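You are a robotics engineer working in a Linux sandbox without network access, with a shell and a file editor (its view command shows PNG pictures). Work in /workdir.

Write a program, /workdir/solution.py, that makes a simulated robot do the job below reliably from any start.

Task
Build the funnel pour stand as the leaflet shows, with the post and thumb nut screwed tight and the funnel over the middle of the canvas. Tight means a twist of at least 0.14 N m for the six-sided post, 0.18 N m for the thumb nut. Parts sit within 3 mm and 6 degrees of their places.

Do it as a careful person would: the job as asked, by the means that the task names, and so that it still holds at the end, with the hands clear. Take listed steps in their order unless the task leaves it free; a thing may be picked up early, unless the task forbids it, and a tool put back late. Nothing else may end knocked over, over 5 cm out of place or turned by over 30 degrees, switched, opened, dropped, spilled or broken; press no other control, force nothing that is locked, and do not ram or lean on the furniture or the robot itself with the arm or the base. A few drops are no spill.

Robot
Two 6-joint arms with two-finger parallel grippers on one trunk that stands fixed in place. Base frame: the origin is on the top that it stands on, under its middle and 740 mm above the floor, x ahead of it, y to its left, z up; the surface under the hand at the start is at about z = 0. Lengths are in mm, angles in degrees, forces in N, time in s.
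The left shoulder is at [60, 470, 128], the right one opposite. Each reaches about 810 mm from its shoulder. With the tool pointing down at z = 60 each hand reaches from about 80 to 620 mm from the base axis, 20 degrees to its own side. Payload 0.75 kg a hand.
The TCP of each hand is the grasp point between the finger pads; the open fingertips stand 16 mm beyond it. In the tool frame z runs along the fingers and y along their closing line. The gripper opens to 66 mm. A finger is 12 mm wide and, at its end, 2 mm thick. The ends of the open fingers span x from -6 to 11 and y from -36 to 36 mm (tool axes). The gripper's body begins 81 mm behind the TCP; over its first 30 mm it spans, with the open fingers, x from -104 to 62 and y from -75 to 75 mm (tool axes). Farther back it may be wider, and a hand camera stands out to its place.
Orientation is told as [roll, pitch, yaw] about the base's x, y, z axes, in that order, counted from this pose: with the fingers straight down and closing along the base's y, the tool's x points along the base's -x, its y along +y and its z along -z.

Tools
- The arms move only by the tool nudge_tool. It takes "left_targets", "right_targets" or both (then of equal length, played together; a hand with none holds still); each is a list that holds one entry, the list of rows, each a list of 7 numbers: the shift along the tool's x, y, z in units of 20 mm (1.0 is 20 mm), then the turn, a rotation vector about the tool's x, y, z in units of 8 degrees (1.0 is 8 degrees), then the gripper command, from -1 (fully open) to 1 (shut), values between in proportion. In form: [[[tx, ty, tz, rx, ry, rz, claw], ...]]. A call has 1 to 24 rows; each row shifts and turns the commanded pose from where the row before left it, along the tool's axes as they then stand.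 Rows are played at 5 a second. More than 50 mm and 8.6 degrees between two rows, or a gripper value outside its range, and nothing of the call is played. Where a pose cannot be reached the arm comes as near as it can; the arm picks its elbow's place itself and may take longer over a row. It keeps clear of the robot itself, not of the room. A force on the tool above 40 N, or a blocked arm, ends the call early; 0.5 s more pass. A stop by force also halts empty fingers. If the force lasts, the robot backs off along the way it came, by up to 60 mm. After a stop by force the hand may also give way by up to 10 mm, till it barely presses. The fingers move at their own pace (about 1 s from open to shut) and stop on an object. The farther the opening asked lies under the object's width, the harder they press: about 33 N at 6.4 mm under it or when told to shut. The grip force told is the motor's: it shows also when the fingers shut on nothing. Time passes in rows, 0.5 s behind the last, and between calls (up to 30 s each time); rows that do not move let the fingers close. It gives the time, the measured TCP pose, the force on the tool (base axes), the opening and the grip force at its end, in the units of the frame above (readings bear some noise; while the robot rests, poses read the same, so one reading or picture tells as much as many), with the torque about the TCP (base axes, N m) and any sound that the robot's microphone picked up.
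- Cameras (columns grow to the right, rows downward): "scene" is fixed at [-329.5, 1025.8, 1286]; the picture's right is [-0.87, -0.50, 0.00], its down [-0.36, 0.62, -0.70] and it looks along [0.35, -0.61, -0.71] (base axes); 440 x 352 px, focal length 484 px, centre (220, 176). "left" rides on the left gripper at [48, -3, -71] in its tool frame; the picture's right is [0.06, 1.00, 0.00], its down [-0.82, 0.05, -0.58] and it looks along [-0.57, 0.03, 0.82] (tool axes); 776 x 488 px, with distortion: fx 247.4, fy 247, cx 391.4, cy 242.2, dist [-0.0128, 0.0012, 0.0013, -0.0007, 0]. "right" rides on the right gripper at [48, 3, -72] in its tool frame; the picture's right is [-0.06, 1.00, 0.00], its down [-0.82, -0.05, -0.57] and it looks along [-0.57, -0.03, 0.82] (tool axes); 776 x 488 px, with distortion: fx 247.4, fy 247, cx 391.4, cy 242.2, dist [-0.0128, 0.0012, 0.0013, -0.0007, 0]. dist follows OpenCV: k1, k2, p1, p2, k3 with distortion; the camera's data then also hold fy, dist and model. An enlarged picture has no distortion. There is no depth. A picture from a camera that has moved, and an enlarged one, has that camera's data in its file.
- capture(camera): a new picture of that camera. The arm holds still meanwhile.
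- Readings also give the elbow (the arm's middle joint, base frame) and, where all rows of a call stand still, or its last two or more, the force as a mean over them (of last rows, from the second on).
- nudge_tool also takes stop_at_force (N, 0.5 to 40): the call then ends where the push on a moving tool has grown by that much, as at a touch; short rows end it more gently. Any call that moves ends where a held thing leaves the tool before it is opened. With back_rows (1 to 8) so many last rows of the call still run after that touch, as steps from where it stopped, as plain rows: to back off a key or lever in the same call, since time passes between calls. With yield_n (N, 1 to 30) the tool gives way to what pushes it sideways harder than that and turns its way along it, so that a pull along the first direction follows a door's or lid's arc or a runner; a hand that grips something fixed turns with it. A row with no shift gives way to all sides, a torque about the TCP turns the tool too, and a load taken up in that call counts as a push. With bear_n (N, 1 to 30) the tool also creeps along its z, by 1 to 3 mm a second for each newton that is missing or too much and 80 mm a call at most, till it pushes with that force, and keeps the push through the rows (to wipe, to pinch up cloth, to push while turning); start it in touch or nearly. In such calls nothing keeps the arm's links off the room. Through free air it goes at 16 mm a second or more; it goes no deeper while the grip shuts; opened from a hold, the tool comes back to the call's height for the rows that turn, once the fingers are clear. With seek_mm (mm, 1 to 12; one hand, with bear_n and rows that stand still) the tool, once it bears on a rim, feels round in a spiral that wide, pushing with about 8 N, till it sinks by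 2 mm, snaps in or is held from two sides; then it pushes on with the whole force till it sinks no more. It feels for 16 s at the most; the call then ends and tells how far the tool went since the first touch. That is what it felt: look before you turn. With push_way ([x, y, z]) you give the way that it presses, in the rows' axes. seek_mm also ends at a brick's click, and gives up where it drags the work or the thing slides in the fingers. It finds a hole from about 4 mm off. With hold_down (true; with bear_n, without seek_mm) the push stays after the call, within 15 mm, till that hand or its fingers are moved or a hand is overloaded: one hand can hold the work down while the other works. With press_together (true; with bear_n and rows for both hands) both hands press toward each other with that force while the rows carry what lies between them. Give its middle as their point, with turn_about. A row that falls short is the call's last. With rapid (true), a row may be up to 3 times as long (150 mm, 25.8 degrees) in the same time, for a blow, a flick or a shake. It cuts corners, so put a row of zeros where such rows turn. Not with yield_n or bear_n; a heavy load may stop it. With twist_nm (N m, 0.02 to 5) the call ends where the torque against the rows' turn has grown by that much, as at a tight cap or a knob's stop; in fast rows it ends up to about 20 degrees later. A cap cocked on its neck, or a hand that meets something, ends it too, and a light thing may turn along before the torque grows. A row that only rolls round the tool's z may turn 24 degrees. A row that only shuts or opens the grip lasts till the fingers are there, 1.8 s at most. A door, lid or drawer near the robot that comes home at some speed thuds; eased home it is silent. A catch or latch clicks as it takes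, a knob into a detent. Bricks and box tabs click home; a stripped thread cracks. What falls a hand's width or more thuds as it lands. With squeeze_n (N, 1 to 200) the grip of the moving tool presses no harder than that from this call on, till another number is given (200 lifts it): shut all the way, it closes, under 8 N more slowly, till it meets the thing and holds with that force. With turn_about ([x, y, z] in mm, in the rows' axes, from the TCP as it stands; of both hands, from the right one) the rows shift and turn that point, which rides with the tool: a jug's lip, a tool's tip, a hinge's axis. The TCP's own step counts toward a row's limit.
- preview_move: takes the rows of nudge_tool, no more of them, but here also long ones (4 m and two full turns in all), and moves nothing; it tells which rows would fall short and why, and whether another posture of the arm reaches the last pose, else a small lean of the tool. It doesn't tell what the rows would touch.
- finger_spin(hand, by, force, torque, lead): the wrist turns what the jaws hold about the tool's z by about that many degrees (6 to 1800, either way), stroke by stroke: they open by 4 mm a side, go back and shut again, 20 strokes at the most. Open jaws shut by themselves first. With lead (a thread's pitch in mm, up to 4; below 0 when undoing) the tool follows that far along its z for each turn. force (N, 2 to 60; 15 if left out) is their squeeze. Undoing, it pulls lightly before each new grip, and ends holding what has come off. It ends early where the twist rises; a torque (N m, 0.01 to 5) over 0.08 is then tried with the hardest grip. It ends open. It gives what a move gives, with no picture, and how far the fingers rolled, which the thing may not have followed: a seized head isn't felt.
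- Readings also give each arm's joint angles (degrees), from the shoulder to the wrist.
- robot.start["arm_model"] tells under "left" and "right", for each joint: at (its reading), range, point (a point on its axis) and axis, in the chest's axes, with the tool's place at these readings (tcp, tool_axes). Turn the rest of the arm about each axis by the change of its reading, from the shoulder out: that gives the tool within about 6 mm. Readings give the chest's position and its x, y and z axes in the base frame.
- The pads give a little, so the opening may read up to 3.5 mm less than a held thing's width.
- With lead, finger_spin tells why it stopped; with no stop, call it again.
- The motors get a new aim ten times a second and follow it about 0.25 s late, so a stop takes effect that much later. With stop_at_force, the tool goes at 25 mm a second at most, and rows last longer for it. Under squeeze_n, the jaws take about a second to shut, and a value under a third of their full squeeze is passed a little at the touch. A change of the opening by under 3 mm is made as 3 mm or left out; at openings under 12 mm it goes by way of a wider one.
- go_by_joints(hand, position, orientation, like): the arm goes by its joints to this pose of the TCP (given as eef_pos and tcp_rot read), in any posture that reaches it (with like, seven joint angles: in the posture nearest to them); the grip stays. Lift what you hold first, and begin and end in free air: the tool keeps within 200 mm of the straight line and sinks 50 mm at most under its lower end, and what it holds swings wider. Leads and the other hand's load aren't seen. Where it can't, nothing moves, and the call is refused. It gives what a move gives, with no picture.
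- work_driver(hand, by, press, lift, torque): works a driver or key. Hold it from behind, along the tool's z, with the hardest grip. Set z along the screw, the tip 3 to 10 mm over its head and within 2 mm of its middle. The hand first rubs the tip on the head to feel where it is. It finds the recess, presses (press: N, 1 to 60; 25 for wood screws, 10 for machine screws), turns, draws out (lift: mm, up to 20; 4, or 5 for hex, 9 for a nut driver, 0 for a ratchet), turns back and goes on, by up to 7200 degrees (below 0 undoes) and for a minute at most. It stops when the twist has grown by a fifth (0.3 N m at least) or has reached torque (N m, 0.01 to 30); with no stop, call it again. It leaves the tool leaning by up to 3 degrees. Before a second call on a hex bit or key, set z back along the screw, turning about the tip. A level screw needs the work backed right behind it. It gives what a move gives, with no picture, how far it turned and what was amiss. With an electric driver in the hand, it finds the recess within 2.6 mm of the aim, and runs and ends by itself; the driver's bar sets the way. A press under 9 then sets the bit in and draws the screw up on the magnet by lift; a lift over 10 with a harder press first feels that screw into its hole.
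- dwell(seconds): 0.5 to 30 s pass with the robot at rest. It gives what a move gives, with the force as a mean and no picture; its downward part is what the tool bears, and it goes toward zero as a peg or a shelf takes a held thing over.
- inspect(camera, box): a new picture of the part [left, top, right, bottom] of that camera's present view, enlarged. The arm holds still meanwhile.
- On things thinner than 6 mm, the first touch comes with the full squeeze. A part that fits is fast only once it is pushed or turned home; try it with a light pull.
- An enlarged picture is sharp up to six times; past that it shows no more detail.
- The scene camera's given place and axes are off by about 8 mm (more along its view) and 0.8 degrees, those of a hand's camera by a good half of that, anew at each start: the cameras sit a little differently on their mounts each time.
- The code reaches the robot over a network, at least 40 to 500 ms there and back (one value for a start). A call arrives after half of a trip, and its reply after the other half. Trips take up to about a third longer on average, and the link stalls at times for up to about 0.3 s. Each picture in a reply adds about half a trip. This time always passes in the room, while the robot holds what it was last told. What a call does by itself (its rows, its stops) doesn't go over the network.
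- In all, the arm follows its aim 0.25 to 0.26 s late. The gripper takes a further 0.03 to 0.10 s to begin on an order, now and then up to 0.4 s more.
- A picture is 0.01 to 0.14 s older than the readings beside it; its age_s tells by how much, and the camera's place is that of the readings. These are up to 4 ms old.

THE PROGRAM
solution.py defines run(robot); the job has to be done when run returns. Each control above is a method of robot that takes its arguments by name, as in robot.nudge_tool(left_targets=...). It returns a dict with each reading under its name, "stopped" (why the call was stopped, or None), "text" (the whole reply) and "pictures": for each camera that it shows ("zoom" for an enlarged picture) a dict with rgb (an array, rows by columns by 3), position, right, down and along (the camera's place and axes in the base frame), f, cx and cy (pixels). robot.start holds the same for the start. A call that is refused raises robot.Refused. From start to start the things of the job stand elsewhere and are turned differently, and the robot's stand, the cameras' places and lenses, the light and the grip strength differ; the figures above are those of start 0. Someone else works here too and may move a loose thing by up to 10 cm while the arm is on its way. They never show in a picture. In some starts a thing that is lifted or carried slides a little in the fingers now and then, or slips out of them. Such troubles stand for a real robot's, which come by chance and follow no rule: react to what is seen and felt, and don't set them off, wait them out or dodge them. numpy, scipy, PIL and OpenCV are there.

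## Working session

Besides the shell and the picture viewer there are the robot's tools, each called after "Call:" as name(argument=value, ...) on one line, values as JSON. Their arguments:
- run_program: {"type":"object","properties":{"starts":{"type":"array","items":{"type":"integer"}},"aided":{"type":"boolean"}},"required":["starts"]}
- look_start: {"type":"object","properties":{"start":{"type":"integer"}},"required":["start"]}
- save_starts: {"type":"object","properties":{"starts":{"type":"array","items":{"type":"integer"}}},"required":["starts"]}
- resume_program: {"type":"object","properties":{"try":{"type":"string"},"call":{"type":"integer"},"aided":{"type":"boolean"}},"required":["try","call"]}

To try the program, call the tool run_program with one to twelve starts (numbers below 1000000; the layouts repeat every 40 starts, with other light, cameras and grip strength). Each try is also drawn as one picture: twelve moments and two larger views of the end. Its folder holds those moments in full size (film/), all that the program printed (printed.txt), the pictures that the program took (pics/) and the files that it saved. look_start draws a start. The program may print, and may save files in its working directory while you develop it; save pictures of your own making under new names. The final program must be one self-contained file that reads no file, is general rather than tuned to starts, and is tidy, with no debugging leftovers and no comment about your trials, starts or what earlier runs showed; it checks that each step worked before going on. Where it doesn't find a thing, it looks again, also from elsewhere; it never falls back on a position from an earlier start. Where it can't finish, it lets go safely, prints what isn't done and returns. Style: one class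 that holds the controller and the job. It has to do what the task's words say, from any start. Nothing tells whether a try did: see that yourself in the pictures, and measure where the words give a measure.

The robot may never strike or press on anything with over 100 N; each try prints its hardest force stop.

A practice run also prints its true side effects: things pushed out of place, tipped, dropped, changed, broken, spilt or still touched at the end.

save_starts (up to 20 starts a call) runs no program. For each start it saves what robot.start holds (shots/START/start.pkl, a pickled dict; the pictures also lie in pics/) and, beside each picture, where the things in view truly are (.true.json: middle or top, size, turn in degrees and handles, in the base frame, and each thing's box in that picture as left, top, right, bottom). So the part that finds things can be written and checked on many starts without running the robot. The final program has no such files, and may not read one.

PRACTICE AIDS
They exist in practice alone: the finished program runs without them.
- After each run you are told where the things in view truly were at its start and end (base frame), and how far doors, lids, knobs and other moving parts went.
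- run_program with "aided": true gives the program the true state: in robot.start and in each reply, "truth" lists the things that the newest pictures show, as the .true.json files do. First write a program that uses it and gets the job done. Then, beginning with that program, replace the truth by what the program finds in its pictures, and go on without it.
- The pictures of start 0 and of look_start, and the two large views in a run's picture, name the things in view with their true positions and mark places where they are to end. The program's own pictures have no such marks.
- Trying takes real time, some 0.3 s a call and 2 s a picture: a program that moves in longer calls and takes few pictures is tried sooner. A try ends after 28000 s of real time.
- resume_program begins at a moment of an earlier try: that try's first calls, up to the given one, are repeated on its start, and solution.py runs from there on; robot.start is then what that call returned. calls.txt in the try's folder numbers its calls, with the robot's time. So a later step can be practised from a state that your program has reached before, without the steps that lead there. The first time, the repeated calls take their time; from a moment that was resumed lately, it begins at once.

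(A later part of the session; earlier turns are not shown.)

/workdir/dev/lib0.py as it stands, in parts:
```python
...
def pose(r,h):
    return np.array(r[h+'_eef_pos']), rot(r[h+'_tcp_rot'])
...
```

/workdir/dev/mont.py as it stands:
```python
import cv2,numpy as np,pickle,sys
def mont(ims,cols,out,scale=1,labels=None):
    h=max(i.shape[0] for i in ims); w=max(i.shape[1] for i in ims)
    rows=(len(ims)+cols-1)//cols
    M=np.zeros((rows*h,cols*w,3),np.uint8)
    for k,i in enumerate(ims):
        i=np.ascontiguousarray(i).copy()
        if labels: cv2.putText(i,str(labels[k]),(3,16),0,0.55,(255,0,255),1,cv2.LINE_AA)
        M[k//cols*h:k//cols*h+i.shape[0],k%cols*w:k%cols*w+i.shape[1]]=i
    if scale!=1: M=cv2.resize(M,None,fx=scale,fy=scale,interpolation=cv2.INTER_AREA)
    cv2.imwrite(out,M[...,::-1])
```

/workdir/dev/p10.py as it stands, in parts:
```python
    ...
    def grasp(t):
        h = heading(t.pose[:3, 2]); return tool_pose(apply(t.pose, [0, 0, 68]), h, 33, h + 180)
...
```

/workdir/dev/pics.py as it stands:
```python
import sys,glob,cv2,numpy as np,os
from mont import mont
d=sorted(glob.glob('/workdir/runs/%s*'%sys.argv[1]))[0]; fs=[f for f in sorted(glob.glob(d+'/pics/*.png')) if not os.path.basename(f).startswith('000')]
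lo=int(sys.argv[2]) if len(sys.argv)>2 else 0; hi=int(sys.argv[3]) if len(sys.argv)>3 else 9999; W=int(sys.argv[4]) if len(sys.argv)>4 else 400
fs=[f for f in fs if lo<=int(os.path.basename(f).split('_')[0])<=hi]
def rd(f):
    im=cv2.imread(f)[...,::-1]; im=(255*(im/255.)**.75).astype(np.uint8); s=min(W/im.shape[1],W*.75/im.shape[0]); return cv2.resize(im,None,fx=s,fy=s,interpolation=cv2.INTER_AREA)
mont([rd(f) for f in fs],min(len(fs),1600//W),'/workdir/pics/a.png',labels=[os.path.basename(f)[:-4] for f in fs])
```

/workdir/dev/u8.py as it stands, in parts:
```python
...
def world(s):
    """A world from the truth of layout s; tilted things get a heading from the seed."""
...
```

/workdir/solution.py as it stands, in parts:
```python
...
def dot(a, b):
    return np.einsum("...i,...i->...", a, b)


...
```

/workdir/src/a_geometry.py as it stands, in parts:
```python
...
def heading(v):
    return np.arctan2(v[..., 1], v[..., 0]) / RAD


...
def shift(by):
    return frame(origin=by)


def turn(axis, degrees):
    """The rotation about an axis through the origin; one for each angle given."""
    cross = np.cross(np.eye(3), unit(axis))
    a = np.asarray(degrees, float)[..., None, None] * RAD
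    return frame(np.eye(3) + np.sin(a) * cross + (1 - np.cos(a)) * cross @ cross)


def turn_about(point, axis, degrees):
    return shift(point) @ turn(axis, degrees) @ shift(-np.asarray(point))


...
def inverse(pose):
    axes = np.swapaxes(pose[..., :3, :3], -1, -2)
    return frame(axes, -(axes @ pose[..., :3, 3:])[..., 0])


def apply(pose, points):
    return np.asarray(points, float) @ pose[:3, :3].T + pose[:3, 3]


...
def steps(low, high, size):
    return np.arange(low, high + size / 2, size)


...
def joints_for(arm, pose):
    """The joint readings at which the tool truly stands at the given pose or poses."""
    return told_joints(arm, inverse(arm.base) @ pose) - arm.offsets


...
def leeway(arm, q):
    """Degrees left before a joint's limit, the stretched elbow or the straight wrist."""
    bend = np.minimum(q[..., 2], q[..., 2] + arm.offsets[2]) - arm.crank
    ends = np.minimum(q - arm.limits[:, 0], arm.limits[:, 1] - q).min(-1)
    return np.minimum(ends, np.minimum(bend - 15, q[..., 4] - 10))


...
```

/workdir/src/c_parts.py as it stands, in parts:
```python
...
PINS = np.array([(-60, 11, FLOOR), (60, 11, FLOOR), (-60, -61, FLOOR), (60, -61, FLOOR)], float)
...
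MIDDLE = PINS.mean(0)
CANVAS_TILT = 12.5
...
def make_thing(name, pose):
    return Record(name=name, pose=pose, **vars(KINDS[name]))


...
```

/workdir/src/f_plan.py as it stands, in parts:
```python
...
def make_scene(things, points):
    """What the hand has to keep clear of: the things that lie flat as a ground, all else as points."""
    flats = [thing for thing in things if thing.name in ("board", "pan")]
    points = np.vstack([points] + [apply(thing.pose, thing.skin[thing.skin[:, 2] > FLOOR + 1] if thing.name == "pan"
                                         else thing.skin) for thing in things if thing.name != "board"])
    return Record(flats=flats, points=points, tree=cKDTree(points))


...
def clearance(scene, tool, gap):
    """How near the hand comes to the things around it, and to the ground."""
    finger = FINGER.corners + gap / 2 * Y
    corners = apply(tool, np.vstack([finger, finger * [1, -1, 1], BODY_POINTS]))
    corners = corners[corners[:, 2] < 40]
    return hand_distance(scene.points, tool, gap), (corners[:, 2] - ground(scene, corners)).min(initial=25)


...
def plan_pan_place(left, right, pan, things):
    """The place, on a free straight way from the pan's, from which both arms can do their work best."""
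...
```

```bash
cd /workdir && ls runs/025_start39/pics | head -40; cd dev; python3 pics.py 025_start39 0 999 520
```

```text
000_left.json
000_left.png
000_right.json
000_right.png
000_scene.json
000_scene.png
005_right.json
005_right.png
009_right.json
009_right.png
013_right.json
013_right.png
016_right.json
016_right.png
020_right.json
020_right.png
024_right.json
024_right.png
028_right.json
028_right.png
032_right.json
032_right.png
035_right.json
035_right.png
040_left.json
040_left.png
044_left.json
044_left.png
048_left.json
048_left.png
051_left.json
051_left.png
055_left.json
055_left.png
059_left.json
059_left.png
063_left.json
063_left.png
067_left.json
067_left.png
```

View /workdir/pics/a.png

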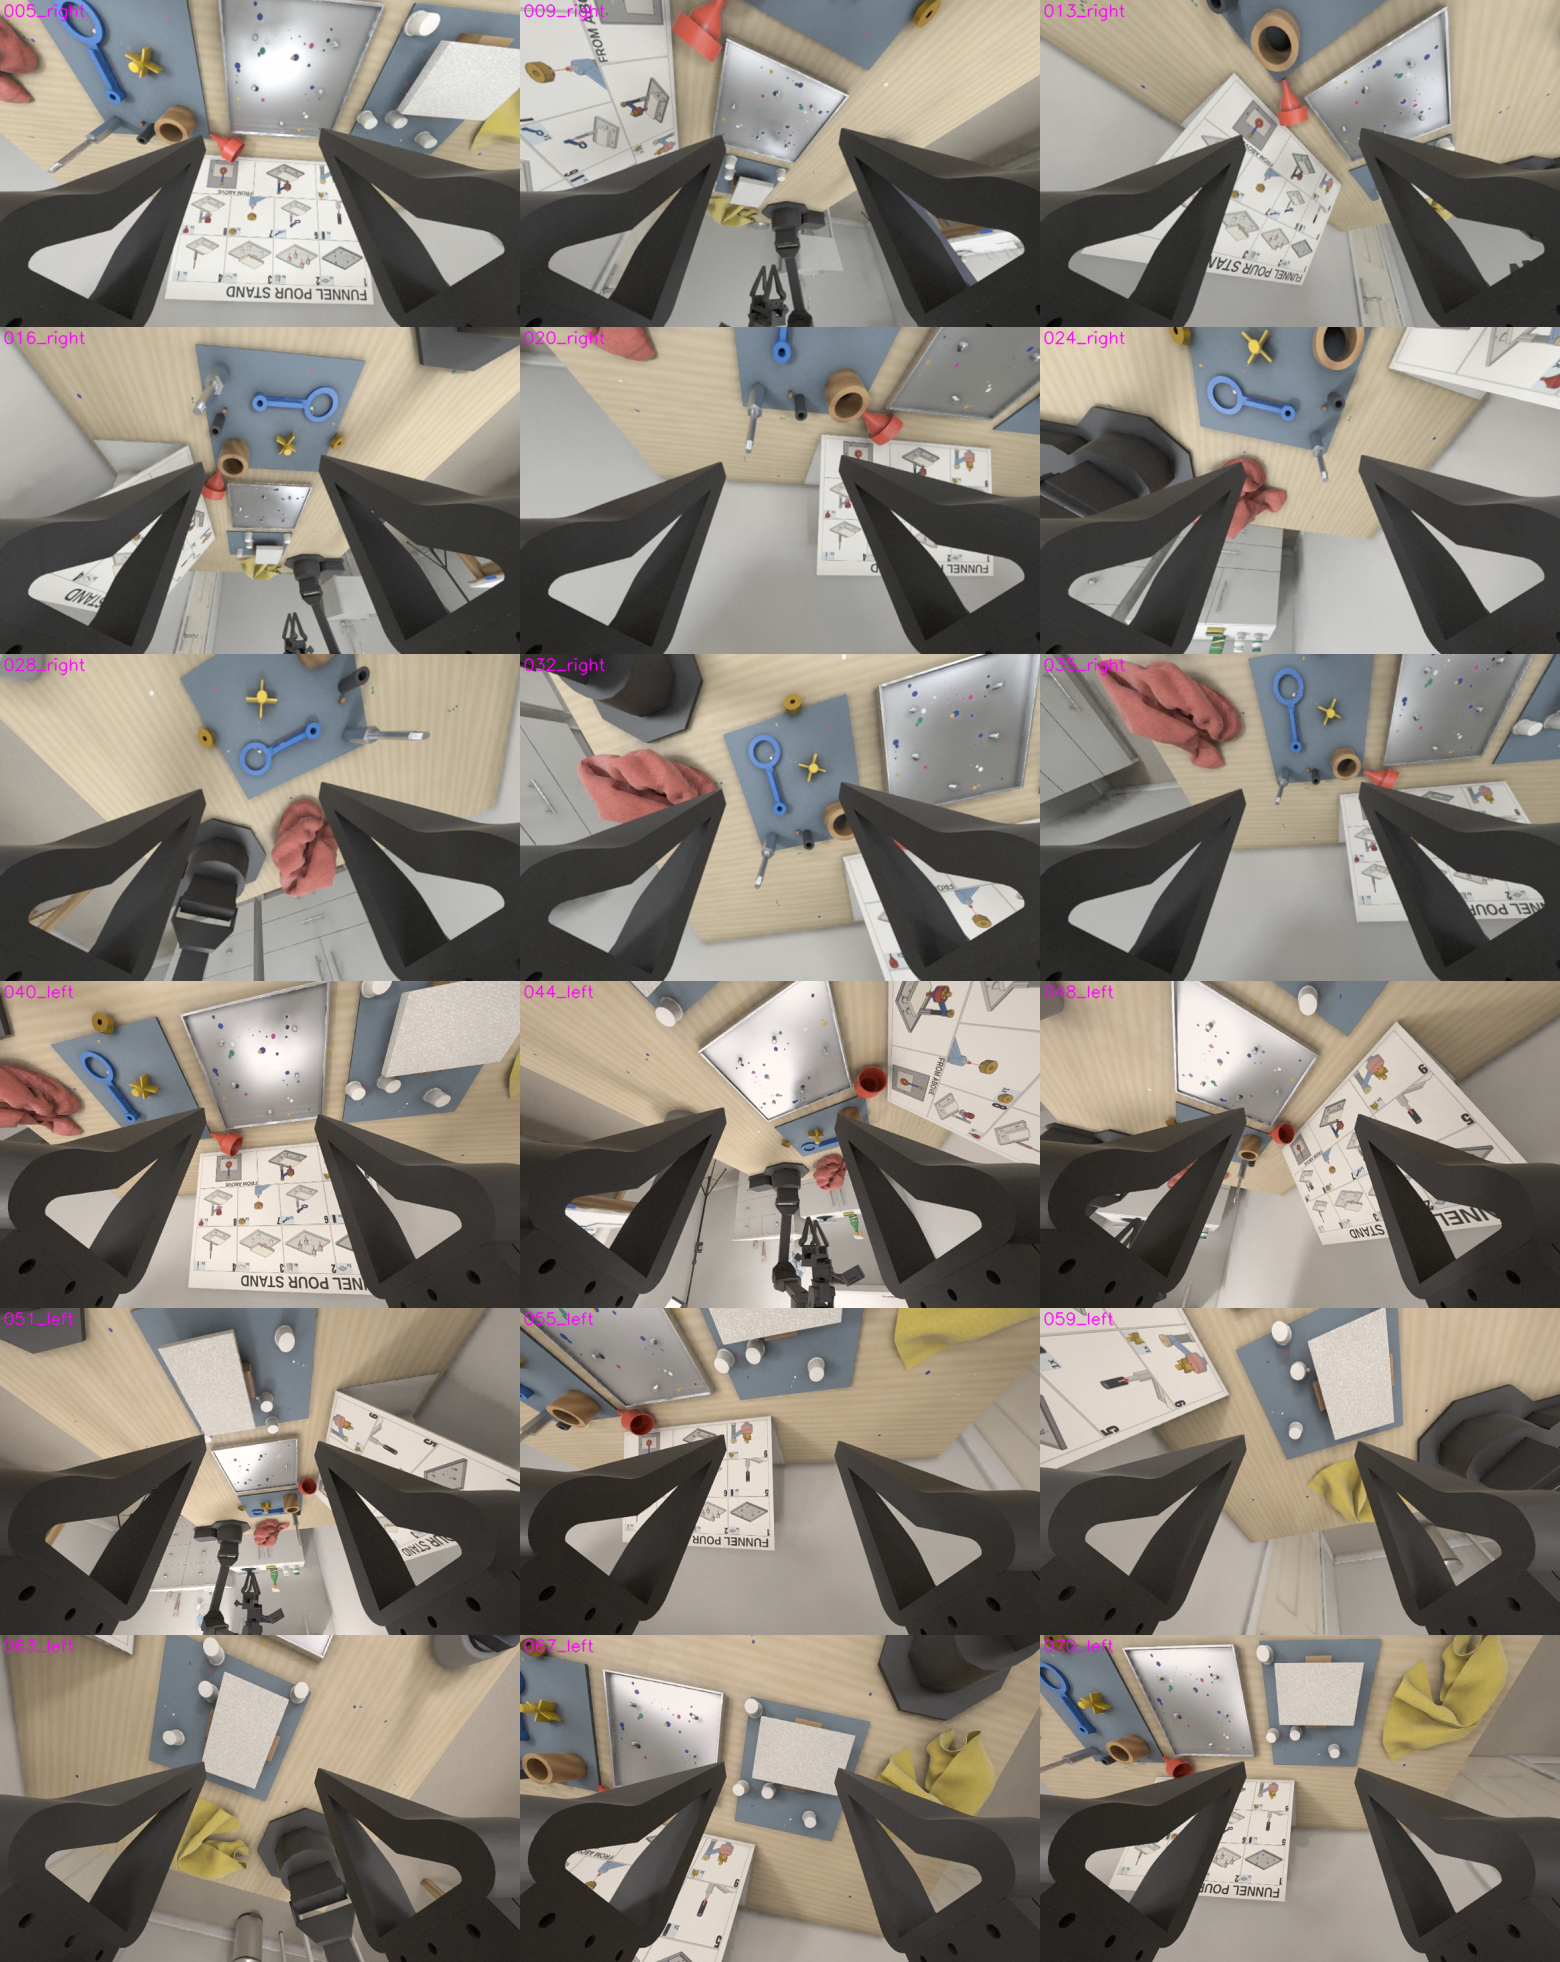

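```bash
cd /workdir/dev && export OMP_NUM_THREADS=1 && cat > u9.py <<'EOF'
from u8 import *
s=int(sys.argv[1])
L,R,th,pan,loose,C=world(s)
print(L.links,L.crank,L.limits.T,L.shoulder)
for k in range(6):
    goal=plan_pan_place(L,R,pan,th+loose); pan.pose=goal
print('pan',pan.pose[:3,3],heading(pan.pose[:3,0]))
c=[t for t in loose if t.name=='canvas'][0]
loose=[t for t in loose if t.name not in('canvas','riser')]+[make_thing('riser',pan.pose@shift(p)) for p in PINS]
sc=make_scene(th+loose+[pan],C); seat=pan.pose@shift(MIDDLE+30*Z); props=apply(th[4].pose,th[4].shape.corners)
risers = apply(seat @ shift(-MIDDLE), (PINS[:, None] + 11.5 * turn(Z, steps(0, 330, 30))[:, :3, 0]).reshape(-1, 3))
def tilted(pose, grasp, props):
    pivot = grasp[:3, 2] * dot(apply(inverse(pose), props), grasp[:3, 2]).max()
    return pose @ turn_about(pivot, np.cross(Z, grasp[:3, 2]), CANVAS_TILT) @ grasp
for yaw in range(0,360,15):
  for roll in (-90,90):
    line = apply(turn(Z, yaw), np.c_[steps(-90, 0, 1), np.full(91, 0), np.full(91, 8)])
    pinch = line[(abs(line[:, :2]) < (75 - 12, 50 - 12)).all(1)][:1]
    g=shift(pinch[0]) @ turn(Z, yaw) @ turn(Y, 90) @ turn(Z, roll)
    o=[]
    for T in [tilted(c.pose,g,props)]+[tilted(seat@turn(Z,sp),g,risers) for sp in (0,180)]:
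        q=joints_for(L,T); lw=leeway(L,q)
        o.append('h%4.0f lw%4.0f '%(heading(T[:3,2]),lw)+('%s cl %s'%(q.round().astype(int),np.round(clearance(sc,T,66)).astype(int)) if lw>-10 else ''))
    if 'cl' in o[0]: print(yaw,roll,' | '.join(o))
EOF
python3 u9.py 15; python3 u9.py 8
```

```text
[305.93 299.91 199.73] 11.231726727954946 [[-175. -104.    2. -175. -105. -175.]
 [ 175.   70.  178.  175.  126.  175.]] [ 60.1 469.8 127.9]
pan [221.  13.   0.] -112.99999999999999
0 -90 h -90 lw  30 [ 15  16 148 -72  82  75] cl [-17  11] | h-113 lw  47 [ -42   23  128 -101   70   61] cl [11 13] | h  67 lw -25 
0 90 h -90 lw  30 [  15   16  148  -72   82 -105] cl [-11  11] | h-113 lw  47 [ -42   23  128 -101   70 -119] cl [11 13] | h  67 lw -25 
15 -90 h -75 lw  17 [ 19  11 161 -84  78  82] cl [-12  14] | h -98 lw  38 [ -48   17  140 -124   64   71] cl [-3 15] | h  82 lw -33 
15 90 h -75 lw  17 [ 19  11 161 -84  78 -98] cl [-10  14] | h -98 lw  38 [ -48   17  140 -124   64 -109] cl [-2 15] | h  82 lw -33 
30 -90 h -60 lw   4 [ 21   8 174 -99  78  92] cl [-21  18] | h -83 lw  20 [ -60   13  150 -155   61   82] cl [-1 17] | h  97 lw -40 
30 90 h -60 lw   4 [ 21   8 174 -99  78 -88] cl [-21  18] | h -83 lw  20 [ -60   13  150 -155   61  -98] cl [-1 17] | h  97 lw -40 
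45 -90 h -45 lw  -4 [ -28   16  182 -163   95   95] cl [-32  15] | h -68 lw   6 [-78  15 147 169  60  94] cl [-7 18] | h 112 lw -40 
45 90 h -45 lw  -4 [ -28   16  182 -163   95  -85] cl [-32  15] | h -68 lw   6 [-78  15 147 169  60 -86] cl [-7 18] | h 112 lw -40 
60 -90 h -30 lw   2 [-81  11 176 130  82  84] cl [-29  14] | h -53 lw  38 [-91  19 140 137  61 105] cl [ 6 15] | h 127 lw -35 
60 90 h -30 lw   2 [-81  11 176 130  82 -96] cl [-29  14] | h -53 lw  38 [-91  19 140 137  61 -75] cl [ 3 15] | h 127 lw -35 
75 -90 h -15 lw  13 [-93  11 165 101  77  94] cl [-5 13] | h -38 lw  46 [-98  24 130 112  66 115] cl [ 4 11] | h 142 lw -27 
75 90 h -15 lw  13 [-93  11 165 101  77 -86] cl [-5 13] | h -38 lw  46 [-98  24 130 112  66 -65] cl [-21  11] | h 142 lw -27 
90 -90 h   0 lw  25 [-94  14 153  84  79 102] cl [-4 12] | h -23 lw  40 [-101   30  117   93   73  124] cl [-6  8] | h 157 lw -17 
90 90 h   0 lw  25 [-94  14 153  84  79 -78] cl [-5 12] | h -23 lw  40 [-101   30  117   93   73  -56] cl [-17   8] | h 157 lw -17 
105 -90 h  15 lw  37 [-92  18 141  70  84 109] cl [-5 13] | h  -8 lw  34 [-102   36  102   79   83  132] cl [-31  11] | h 172 lw  -5 [-53  75  23 -66 131  22] cl [-1  4]
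105 90 h  15 lw  37 [-92  18 141  70  84 -71] cl [-5 13] | h  -8 lw  34 [-102   36  102   79   83  -48] cl [-31  11] | h 172 lw  -5 [ -53   75   23  -66  131 -158] cl [-1  4]
120 -90 h  30 lw  35 [-88  24 129  60  91 114] cl [-4 14] | h   7 lw  26 [-101   44   85   69   96  138] cl [-31  15] | h-173 lw  12 [-49  58  57 -62 114  34] cl [3 7]
120 90 h  30 lw  35 [-88  24 129  60  91 -66] cl [-5 14] | h   7 lw  26 [-101   44   85   69   96  -42] cl [-31  15] | h-173 lw  12 [ -49   58   57  -62  114 -146] cl [3 7]
135 -90 h  45 lw  26 [-83  29 116  51 100 117] cl [ 4 11] | h  22 lw  15 [-99  54  63  63 111 144] cl [-27  18] | h-158 lw  23 [-44  47  77 -66 102  40] cl [-7 11]
135 90 h  45 lw  26 [-83  29 116  51 100 -63] cl [ 3 11] | h  22 lw  15 [-99  54  63  63 111 -36] cl [-27  18] | h-158 lw  23 [ -44   47   77  -66  102 -140] cl [-7 11]
150 -90 h  60 lw  16 [-79  36 101  43 110 119] cl [ 0 10] | h  37 lw -15  | h-143 lw  32 [-40  38  95 -72  91  45] cl [-1 23]
150 90 h  60 lw  16 [-79  36 101  43 110 -61] cl [ 0 10] | h  37 lw -15  | h-143 lw  32 [ -40   38   95  -72   91 -135] cl [-1 23]
165 -90 h  75 lw   9 [-71  41  90  37 117 118] cl [0 6] | h  52 lw -16  | h-128 lw  40 [-40  30 113 -84  79  52] cl [-2 17]
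165 90 h  75 lw   9 [-71  41  90  37 117 -62] cl [0 6] | h  52 lw -16  | h-128 lw  40 [ -40   30  113  -84   79 -128] cl [-3 17]
180 -90 h  90 lw   1 [-64  46  81  31 125 115] cl [-3  5] | h  67 lw -25  | h-113 lw  47 [ -42   23  128 -101   70   61] cl [11 13]
180 90 h  90 lw   1 [-64  46  81  31 125 -65] cl [-3  5] | h  67 lw -25  | h-113 lw  47 [ -42   23  128 -101   70 -119] cl [11 13]
195 -90 h 105 lw  -6 [-58  51  71  23 132 110] cl [ 4 11] | h  82 lw -33  | h -98 lw  38 [ -48   17  140 -124   64   71] cl [-3 15]
195 90 h 105 lw  -6 [-58  51  71  23 132 -70] cl [ 4 11] | h  82 lw -33  | h -98 lw  38 [ -48   17  140 -124   64 -109] cl [-2 15]
240 -90 h 150 lw  -8 [-37  50  72  -9 134  82] cl [-18   8] | h 127 lw -35  | h -53 lw  38 [-91  19 140 137  61 105] cl [ 6 15]
240 90 h 150 lw  -8 [-37  50  72  -9 134 -98] cl [-18   8] | h 127 lw -35  | h -53 lw  38 [-91  19 140 137  61 -75] cl [ 3 15]
255 -90 h 165 lw  -4 [-30  48  78 -19 130  74] cl [-30   7] | h 142 lw -27  | h -38 lw  46 [-98  24 130 112  66 115] cl [ 4 11]
255 90 h 165 lw  -4 [ -30   48   78  -19  130 -106] cl [-30   7] | h 142 lw -27  | h -38 lw  46 [-98  24 130 112  66 -65] cl [-21  11]
270 -90 h 180 lw   2 [-24  44  85 -28 124  68] cl [-5  6] | h 157 lw -17  | h -23 lw  40 [-101   30  117   93   73  124] cl [-6  8]
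270 90 h 180 lw   2 [ -24   44   85  -28  124 -112] cl [-5  6] | h 157 lw -17  | h -23 lw  40 [-101   30  117   93   73  -56] cl [-17   8]
285 -90 h-165 lw   9 [-17  40  93 -36 117  64] cl [-4  7] | h 172 lw  -5 [-53  75  23 -66 131  22] cl [-1  4] | h  -8 lw  34 [-102   36  102   79   83  132] cl [-31  11]
285 90 h-165 lw   9 [ -17   40   93  -36  117 -116] cl [-4  7] | h 172 lw  -5 [ -53   75   23  -66  131 -158] cl [-1  4] | h  -8 lw  34 [-102   36  102   79   83  -48] cl [-31  11]
300 -90 h-150 lw  16 [-11  36 102 -42 110  63] cl [-4  8] | h-173 lw  12 [-49  58  57 -62 114  34] cl [3 7] | h   7 lw  26 [-101   44   85   69   96  138] cl [-31  15]
300 90 h-150 lw  16 [ -11   36  102  -42  110 -117] cl [-5  8] | h-173 lw  12 [ -49   58   57  -62  114 -146] cl [3 7] | h   7 lw  26 [-101   44   85   69   96  -42] cl [-31  15]
315 -90 h-135 lw  23 [ -3  31 112 -48 103  62] cl [5 9] | h-158 lw  23 [-44  47  77 -66 102  40] cl [-7 11] | h  22 lw  15 [-99  54  63  63 111 144] cl [-27  18]
315 90 h-135 lw  23 [  -3   31  112  -48  103 -118] cl [-15   9] | h-158 lw  23 [ -44   47   77  -66  102 -140] cl [-7 11] | h  22 lw  15 [-99  54  63  63 111 -36] cl [-27  18]
330 -90 h-120 lw  29 [  5  26 121 -53  97  64] cl [-5 18] | h-143 lw  32 [-40  38  95 -72  91  45] cl [-1 23] | h  37 lw -15 
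330 90 h-120 lw  29 [   5   26  121  -53   97 -116] cl [-12  18] | h-143 lw  32 [ -40   38   95  -72   91 -135] cl [-1 23] | h  37 lw -15 
345 -90 h-105 lw  37 [ 11  21 135 -62  89  68] cl [-16  14] | h-128 lw  40 [-40  30 113 -84  79  52] cl [-2 17] | h  52 lw -16 
345 90 h-105 lw  37 [  11   21  135  -62   89 -112] cl [-15  14] | h-128 lw  40 [ -40   30  113  -84   79 -128] cl [-3 17] | h  52 lw -16 
[305.83 300.06 199.73] 11.22687179112333 [[-175. -104.    2. -175. -105. -175.]
 [ 175.   70.  178.  175.  126.  175.]] [ 59.9 470.1 128. ]
pan [275. -15.   0.] -178.0
0 -90 h -87 lw  24 [  1  15 154 -89  77  78] cl [-17  11] | h-178 lw -15  | h   2 lw  29 [-95  41  89  76  87 139] cl [-30  19]
0 90 h -87 lw  24 [   1   15  154  -89   77 -102] cl [-13  11] | h-178 lw -15  | h   2 lw  29 [-95  41  89  76  87 -41] cl [-30  19]
15 -90 h -72 lw  12 [  -2   10  166 -109   76   87] cl [-11  14] | h-163 lw  -1 [-40  71  29 -70 119  19] cl [-19  21] | h  17 lw  18 [-93  52  67  69 101 147] cl [-18  21]
15 90 h -72 lw  12 [  -2   10  166 -109   76  -93] cl [11 14] | h-163 lw  -1 [ -40   71   29  -70  119 -161] cl [-19  21] | h  17 lw  18 [-93  52  67  69 101 -33] cl [-18  21]
30 -90 h -57 lw   0 [ -23    9  178 -147   83   94] cl [-32  18] | h-148 lw  17 [-36  53  64 -68 103  32] cl [-8 19] | h  32 lw  -1 [-91  71  29  70 119 162] cl [-13  23]
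30 90 h -57 lw   0 [ -23    9  178 -147   83  -86] cl [-32  18] | h-148 lw  17 [ -36   53   64  -68  103 -148] cl [-8 19] | h  32 lw  -1 [-91  71  29  70 119 -18] cl [-1 23]
45 -90 h -42 lw   4 [-72  10 174 150  81  88] cl [-21  15] | h-133 lw  28 [-37  42  88 -76  87  41] cl [-7 13] | h  47 lw -15 
45 90 h -42 lw   4 [-72  10 174 150  81 -92] cl [-21  15] | h-133 lw  28 [ -37   42   88  -76   87 -139] cl [-7 13] | h  47 lw -15 
60 -90 h -27 lw  14 [-90  11 164 116  75  95] cl [-5 14] | h-118 lw  36 [-38  34 106 -89  74  49] cl [6 9] | h  62 lw -15 
60 90 h -27 lw  14 [-90  11 164 116  75 -85] cl [-4 14] | h-118 lw  36 [ -38   34  106  -89   74 -131] cl [3 9] | h  62 lw -15 
75 -90 h -12 lw  26 [-95  14 152  94  76 104] cl [-5 13] | h-103 lw  42 [ -42   28  119 -108   64   58] cl [4 6] | h  77 lw -24 
75 90 h -12 lw  26 [-95  14 152  94  76 -76] cl [-5 13] | h-103 lw  42 [ -42   28  119 -108   64 -122] cl [4 6] | h  77 lw -24 
90 -90 h   3 lw  38 [-94  19 140  79  81 111] cl [-4 12] | h -88 lw  42 [ -48   24  129 -133   58   71] cl [2 2] | h  92 lw -33 
90 90 h   3 lw  38 [-94  19 140  79  81 -69] cl [-5 12] | h -88 lw  42 [ -48   24  129 -133   58 -109] cl [2 2] | h  92 lw -33 
105 -90 h  18 lw  38 [-92  24 128  67  88 116] cl [-5 13] | h -73 lw  12 [ -59   21  136 -163   55   83] cl [4 6] | h 107 lw -39 
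105 90 h  18 lw  38 [-92  24 128  67  88 -64] cl [-5 13] | h -73 lw  12 [ -59   21  136 -163   55  -97] cl [4 6] | h 107 lw -39 
120 -90 h  33 lw  29 [-88  30 115  57  97 120] cl [-4 14] | h -58 lw  11 [-71  20 137 164  55  96] cl [3 9] | h 122 lw -40 
120 90 h  33 lw  29 [-88  30 115  57  97 -60] cl [-5 14] | h -58 lw  11 [-71  20 137 164  55 -84] cl [6 9] | h 122 lw -40 
135 -90 h  48 lw  19 [-84  37 100  49 107 122] cl [ 4 11] | h -43 lw  42 [-83  21 133 133  58 110] cl [-7 18] | h 137 lw -34 
135 90 h  48 lw  19 [-84  37 100  49 107 -58] cl [ 3 11] | h -43 lw  42 [-83  21 133 133  58 -70] cl [-7 18] | h 137 lw -34 
150 -90 h  63 lw   7 [-80  44  83  43 119 123] cl [-2 10] | h -28 lw  46 [-93  24 123 105  66 122] cl [-1 23] | h 152 lw -26 
150 90 h  63 lw   7 [-80  44  83  43 119 -57] cl [-2 10] | h -28 lw  46 [-93  24 123 105  66 -58] cl [-15  23] | h 152 lw -26 
165 -90 h  78 lw  -1 [-73  50  72  37 127 121] cl [-6  6] | h -13 lw  38 [-95  32 108  88  75 131] cl [-19  21] | h 167 lw -17 
165 90 h  78 lw  -1 [-73  50  72  37 127 -59] cl [-6  6] | h -13 lw  38 [-95  32 108  88  75 -49] cl [-19  21] | h 167 lw -17 
180 -90 h  93 lw  -9 [-66  56  62  30 135 117] cl [6 3] | h   2 lw  29 [-95  41  89  76  87 139] cl [-30  19] | h-178 lw -15 
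180 90 h  93 lw  -9 [-66  56  62  30 135 -63] cl [6 3] | h   2 lw  29 [-95  41  89  76  87 -41] cl [-30  19] | h-178 lw -15 
255 -90 h 168 lw  -5 [-34  51  71 -29 131  65] cl [-5  7] | h  77 lw -24  | h-103 lw  42 [ -42   28  119 -108   64   58] cl [4 6]
255 90 h 168 lw  -5 [ -34   51   71  -29  131 -115] cl [-5  7] | h  77 lw -24  | h-103 lw  42 [ -42   28  119 -108   64 -122] cl [4 6]
270 -90 h-177 lw   4 [-28  46  81 -37 122  61] cl [-5  6] | h  92 lw -33  | h -88 lw  42 [ -48   24  129 -133   58   71] cl [2 2]
270 90 h-177 lw   4 [ -28   46   81  -37  122 -119] cl [-5  6] | h  92 lw -33  | h -88 lw  42 [ -48   24  129 -133   58 -109] cl [2 2]
285 -90 h-162 lw  13 [-23  41  92 -44 113  59] cl [-4  7] | h 107 lw -39  | h -73 lw  12 [ -59   21  136 -163   55   83] cl [4 6]
285 90 h-162 lw  13 [ -23   41   92  -44  113 -121] cl [-4  7] | h 107 lw -39  | h -73 lw  12 [ -59   21  136 -163   55  -97] cl [4 6]
300 -90 h-147 lw  21 [-17  36 103 -50 105  58] cl [-4  8] | h 122 lw -40  | h -58 lw  11 [-71  20 137 164  55  96] cl [3 9]
300 90 h-147 lw  21 [ -17   36  103  -50  105 -122] cl [-6  8] | h 122 lw -40  | h -58 lw  11 [-71  20 137 164  55 -84] cl [6 9]
315 -90 h-132 lw  29 [-10  30 114 -57  97  60] cl [5 9] | h 137 lw -34  | h -43 lw  42 [-83  21 133 133  58 110] cl [-7 18]
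315 90 h-132 lw  29 [ -10   30  114  -57   97 -120] cl [-15   9] | h 137 lw -34  | h -43 lw  42 [-83  21 133 133  58 -70] cl [-7 18]
330 -90 h-117 lw  35 [ -2  24 126 -63  91  63] cl [-7 18] | h 152 lw -26  | h -28 lw  46 [-93  24 123 105  66 122] cl [-1 23]
330 90 h-117 lw  35 [  -2   24  126  -63   91 -117] cl [-13  18] | h 152 lw -26  | h -28 lw  46 [-93  24 123 105  66 -58] cl [-15  23]
345 -90 h-102 lw  38 [  0  19 140 -74  83  69] cl [-16  14] | h 167 lw -17  | h -13 lw  38 [-95  32 108  88  75 131] cl [-19  21]
345 90 h-102 lw  38 [   0   19  140  -74   83 -111] cl [-16  14] | h 167 lw -17  | h -13 lw  38 [-95  32 108  88  75 -49] cl [-19  21]
```

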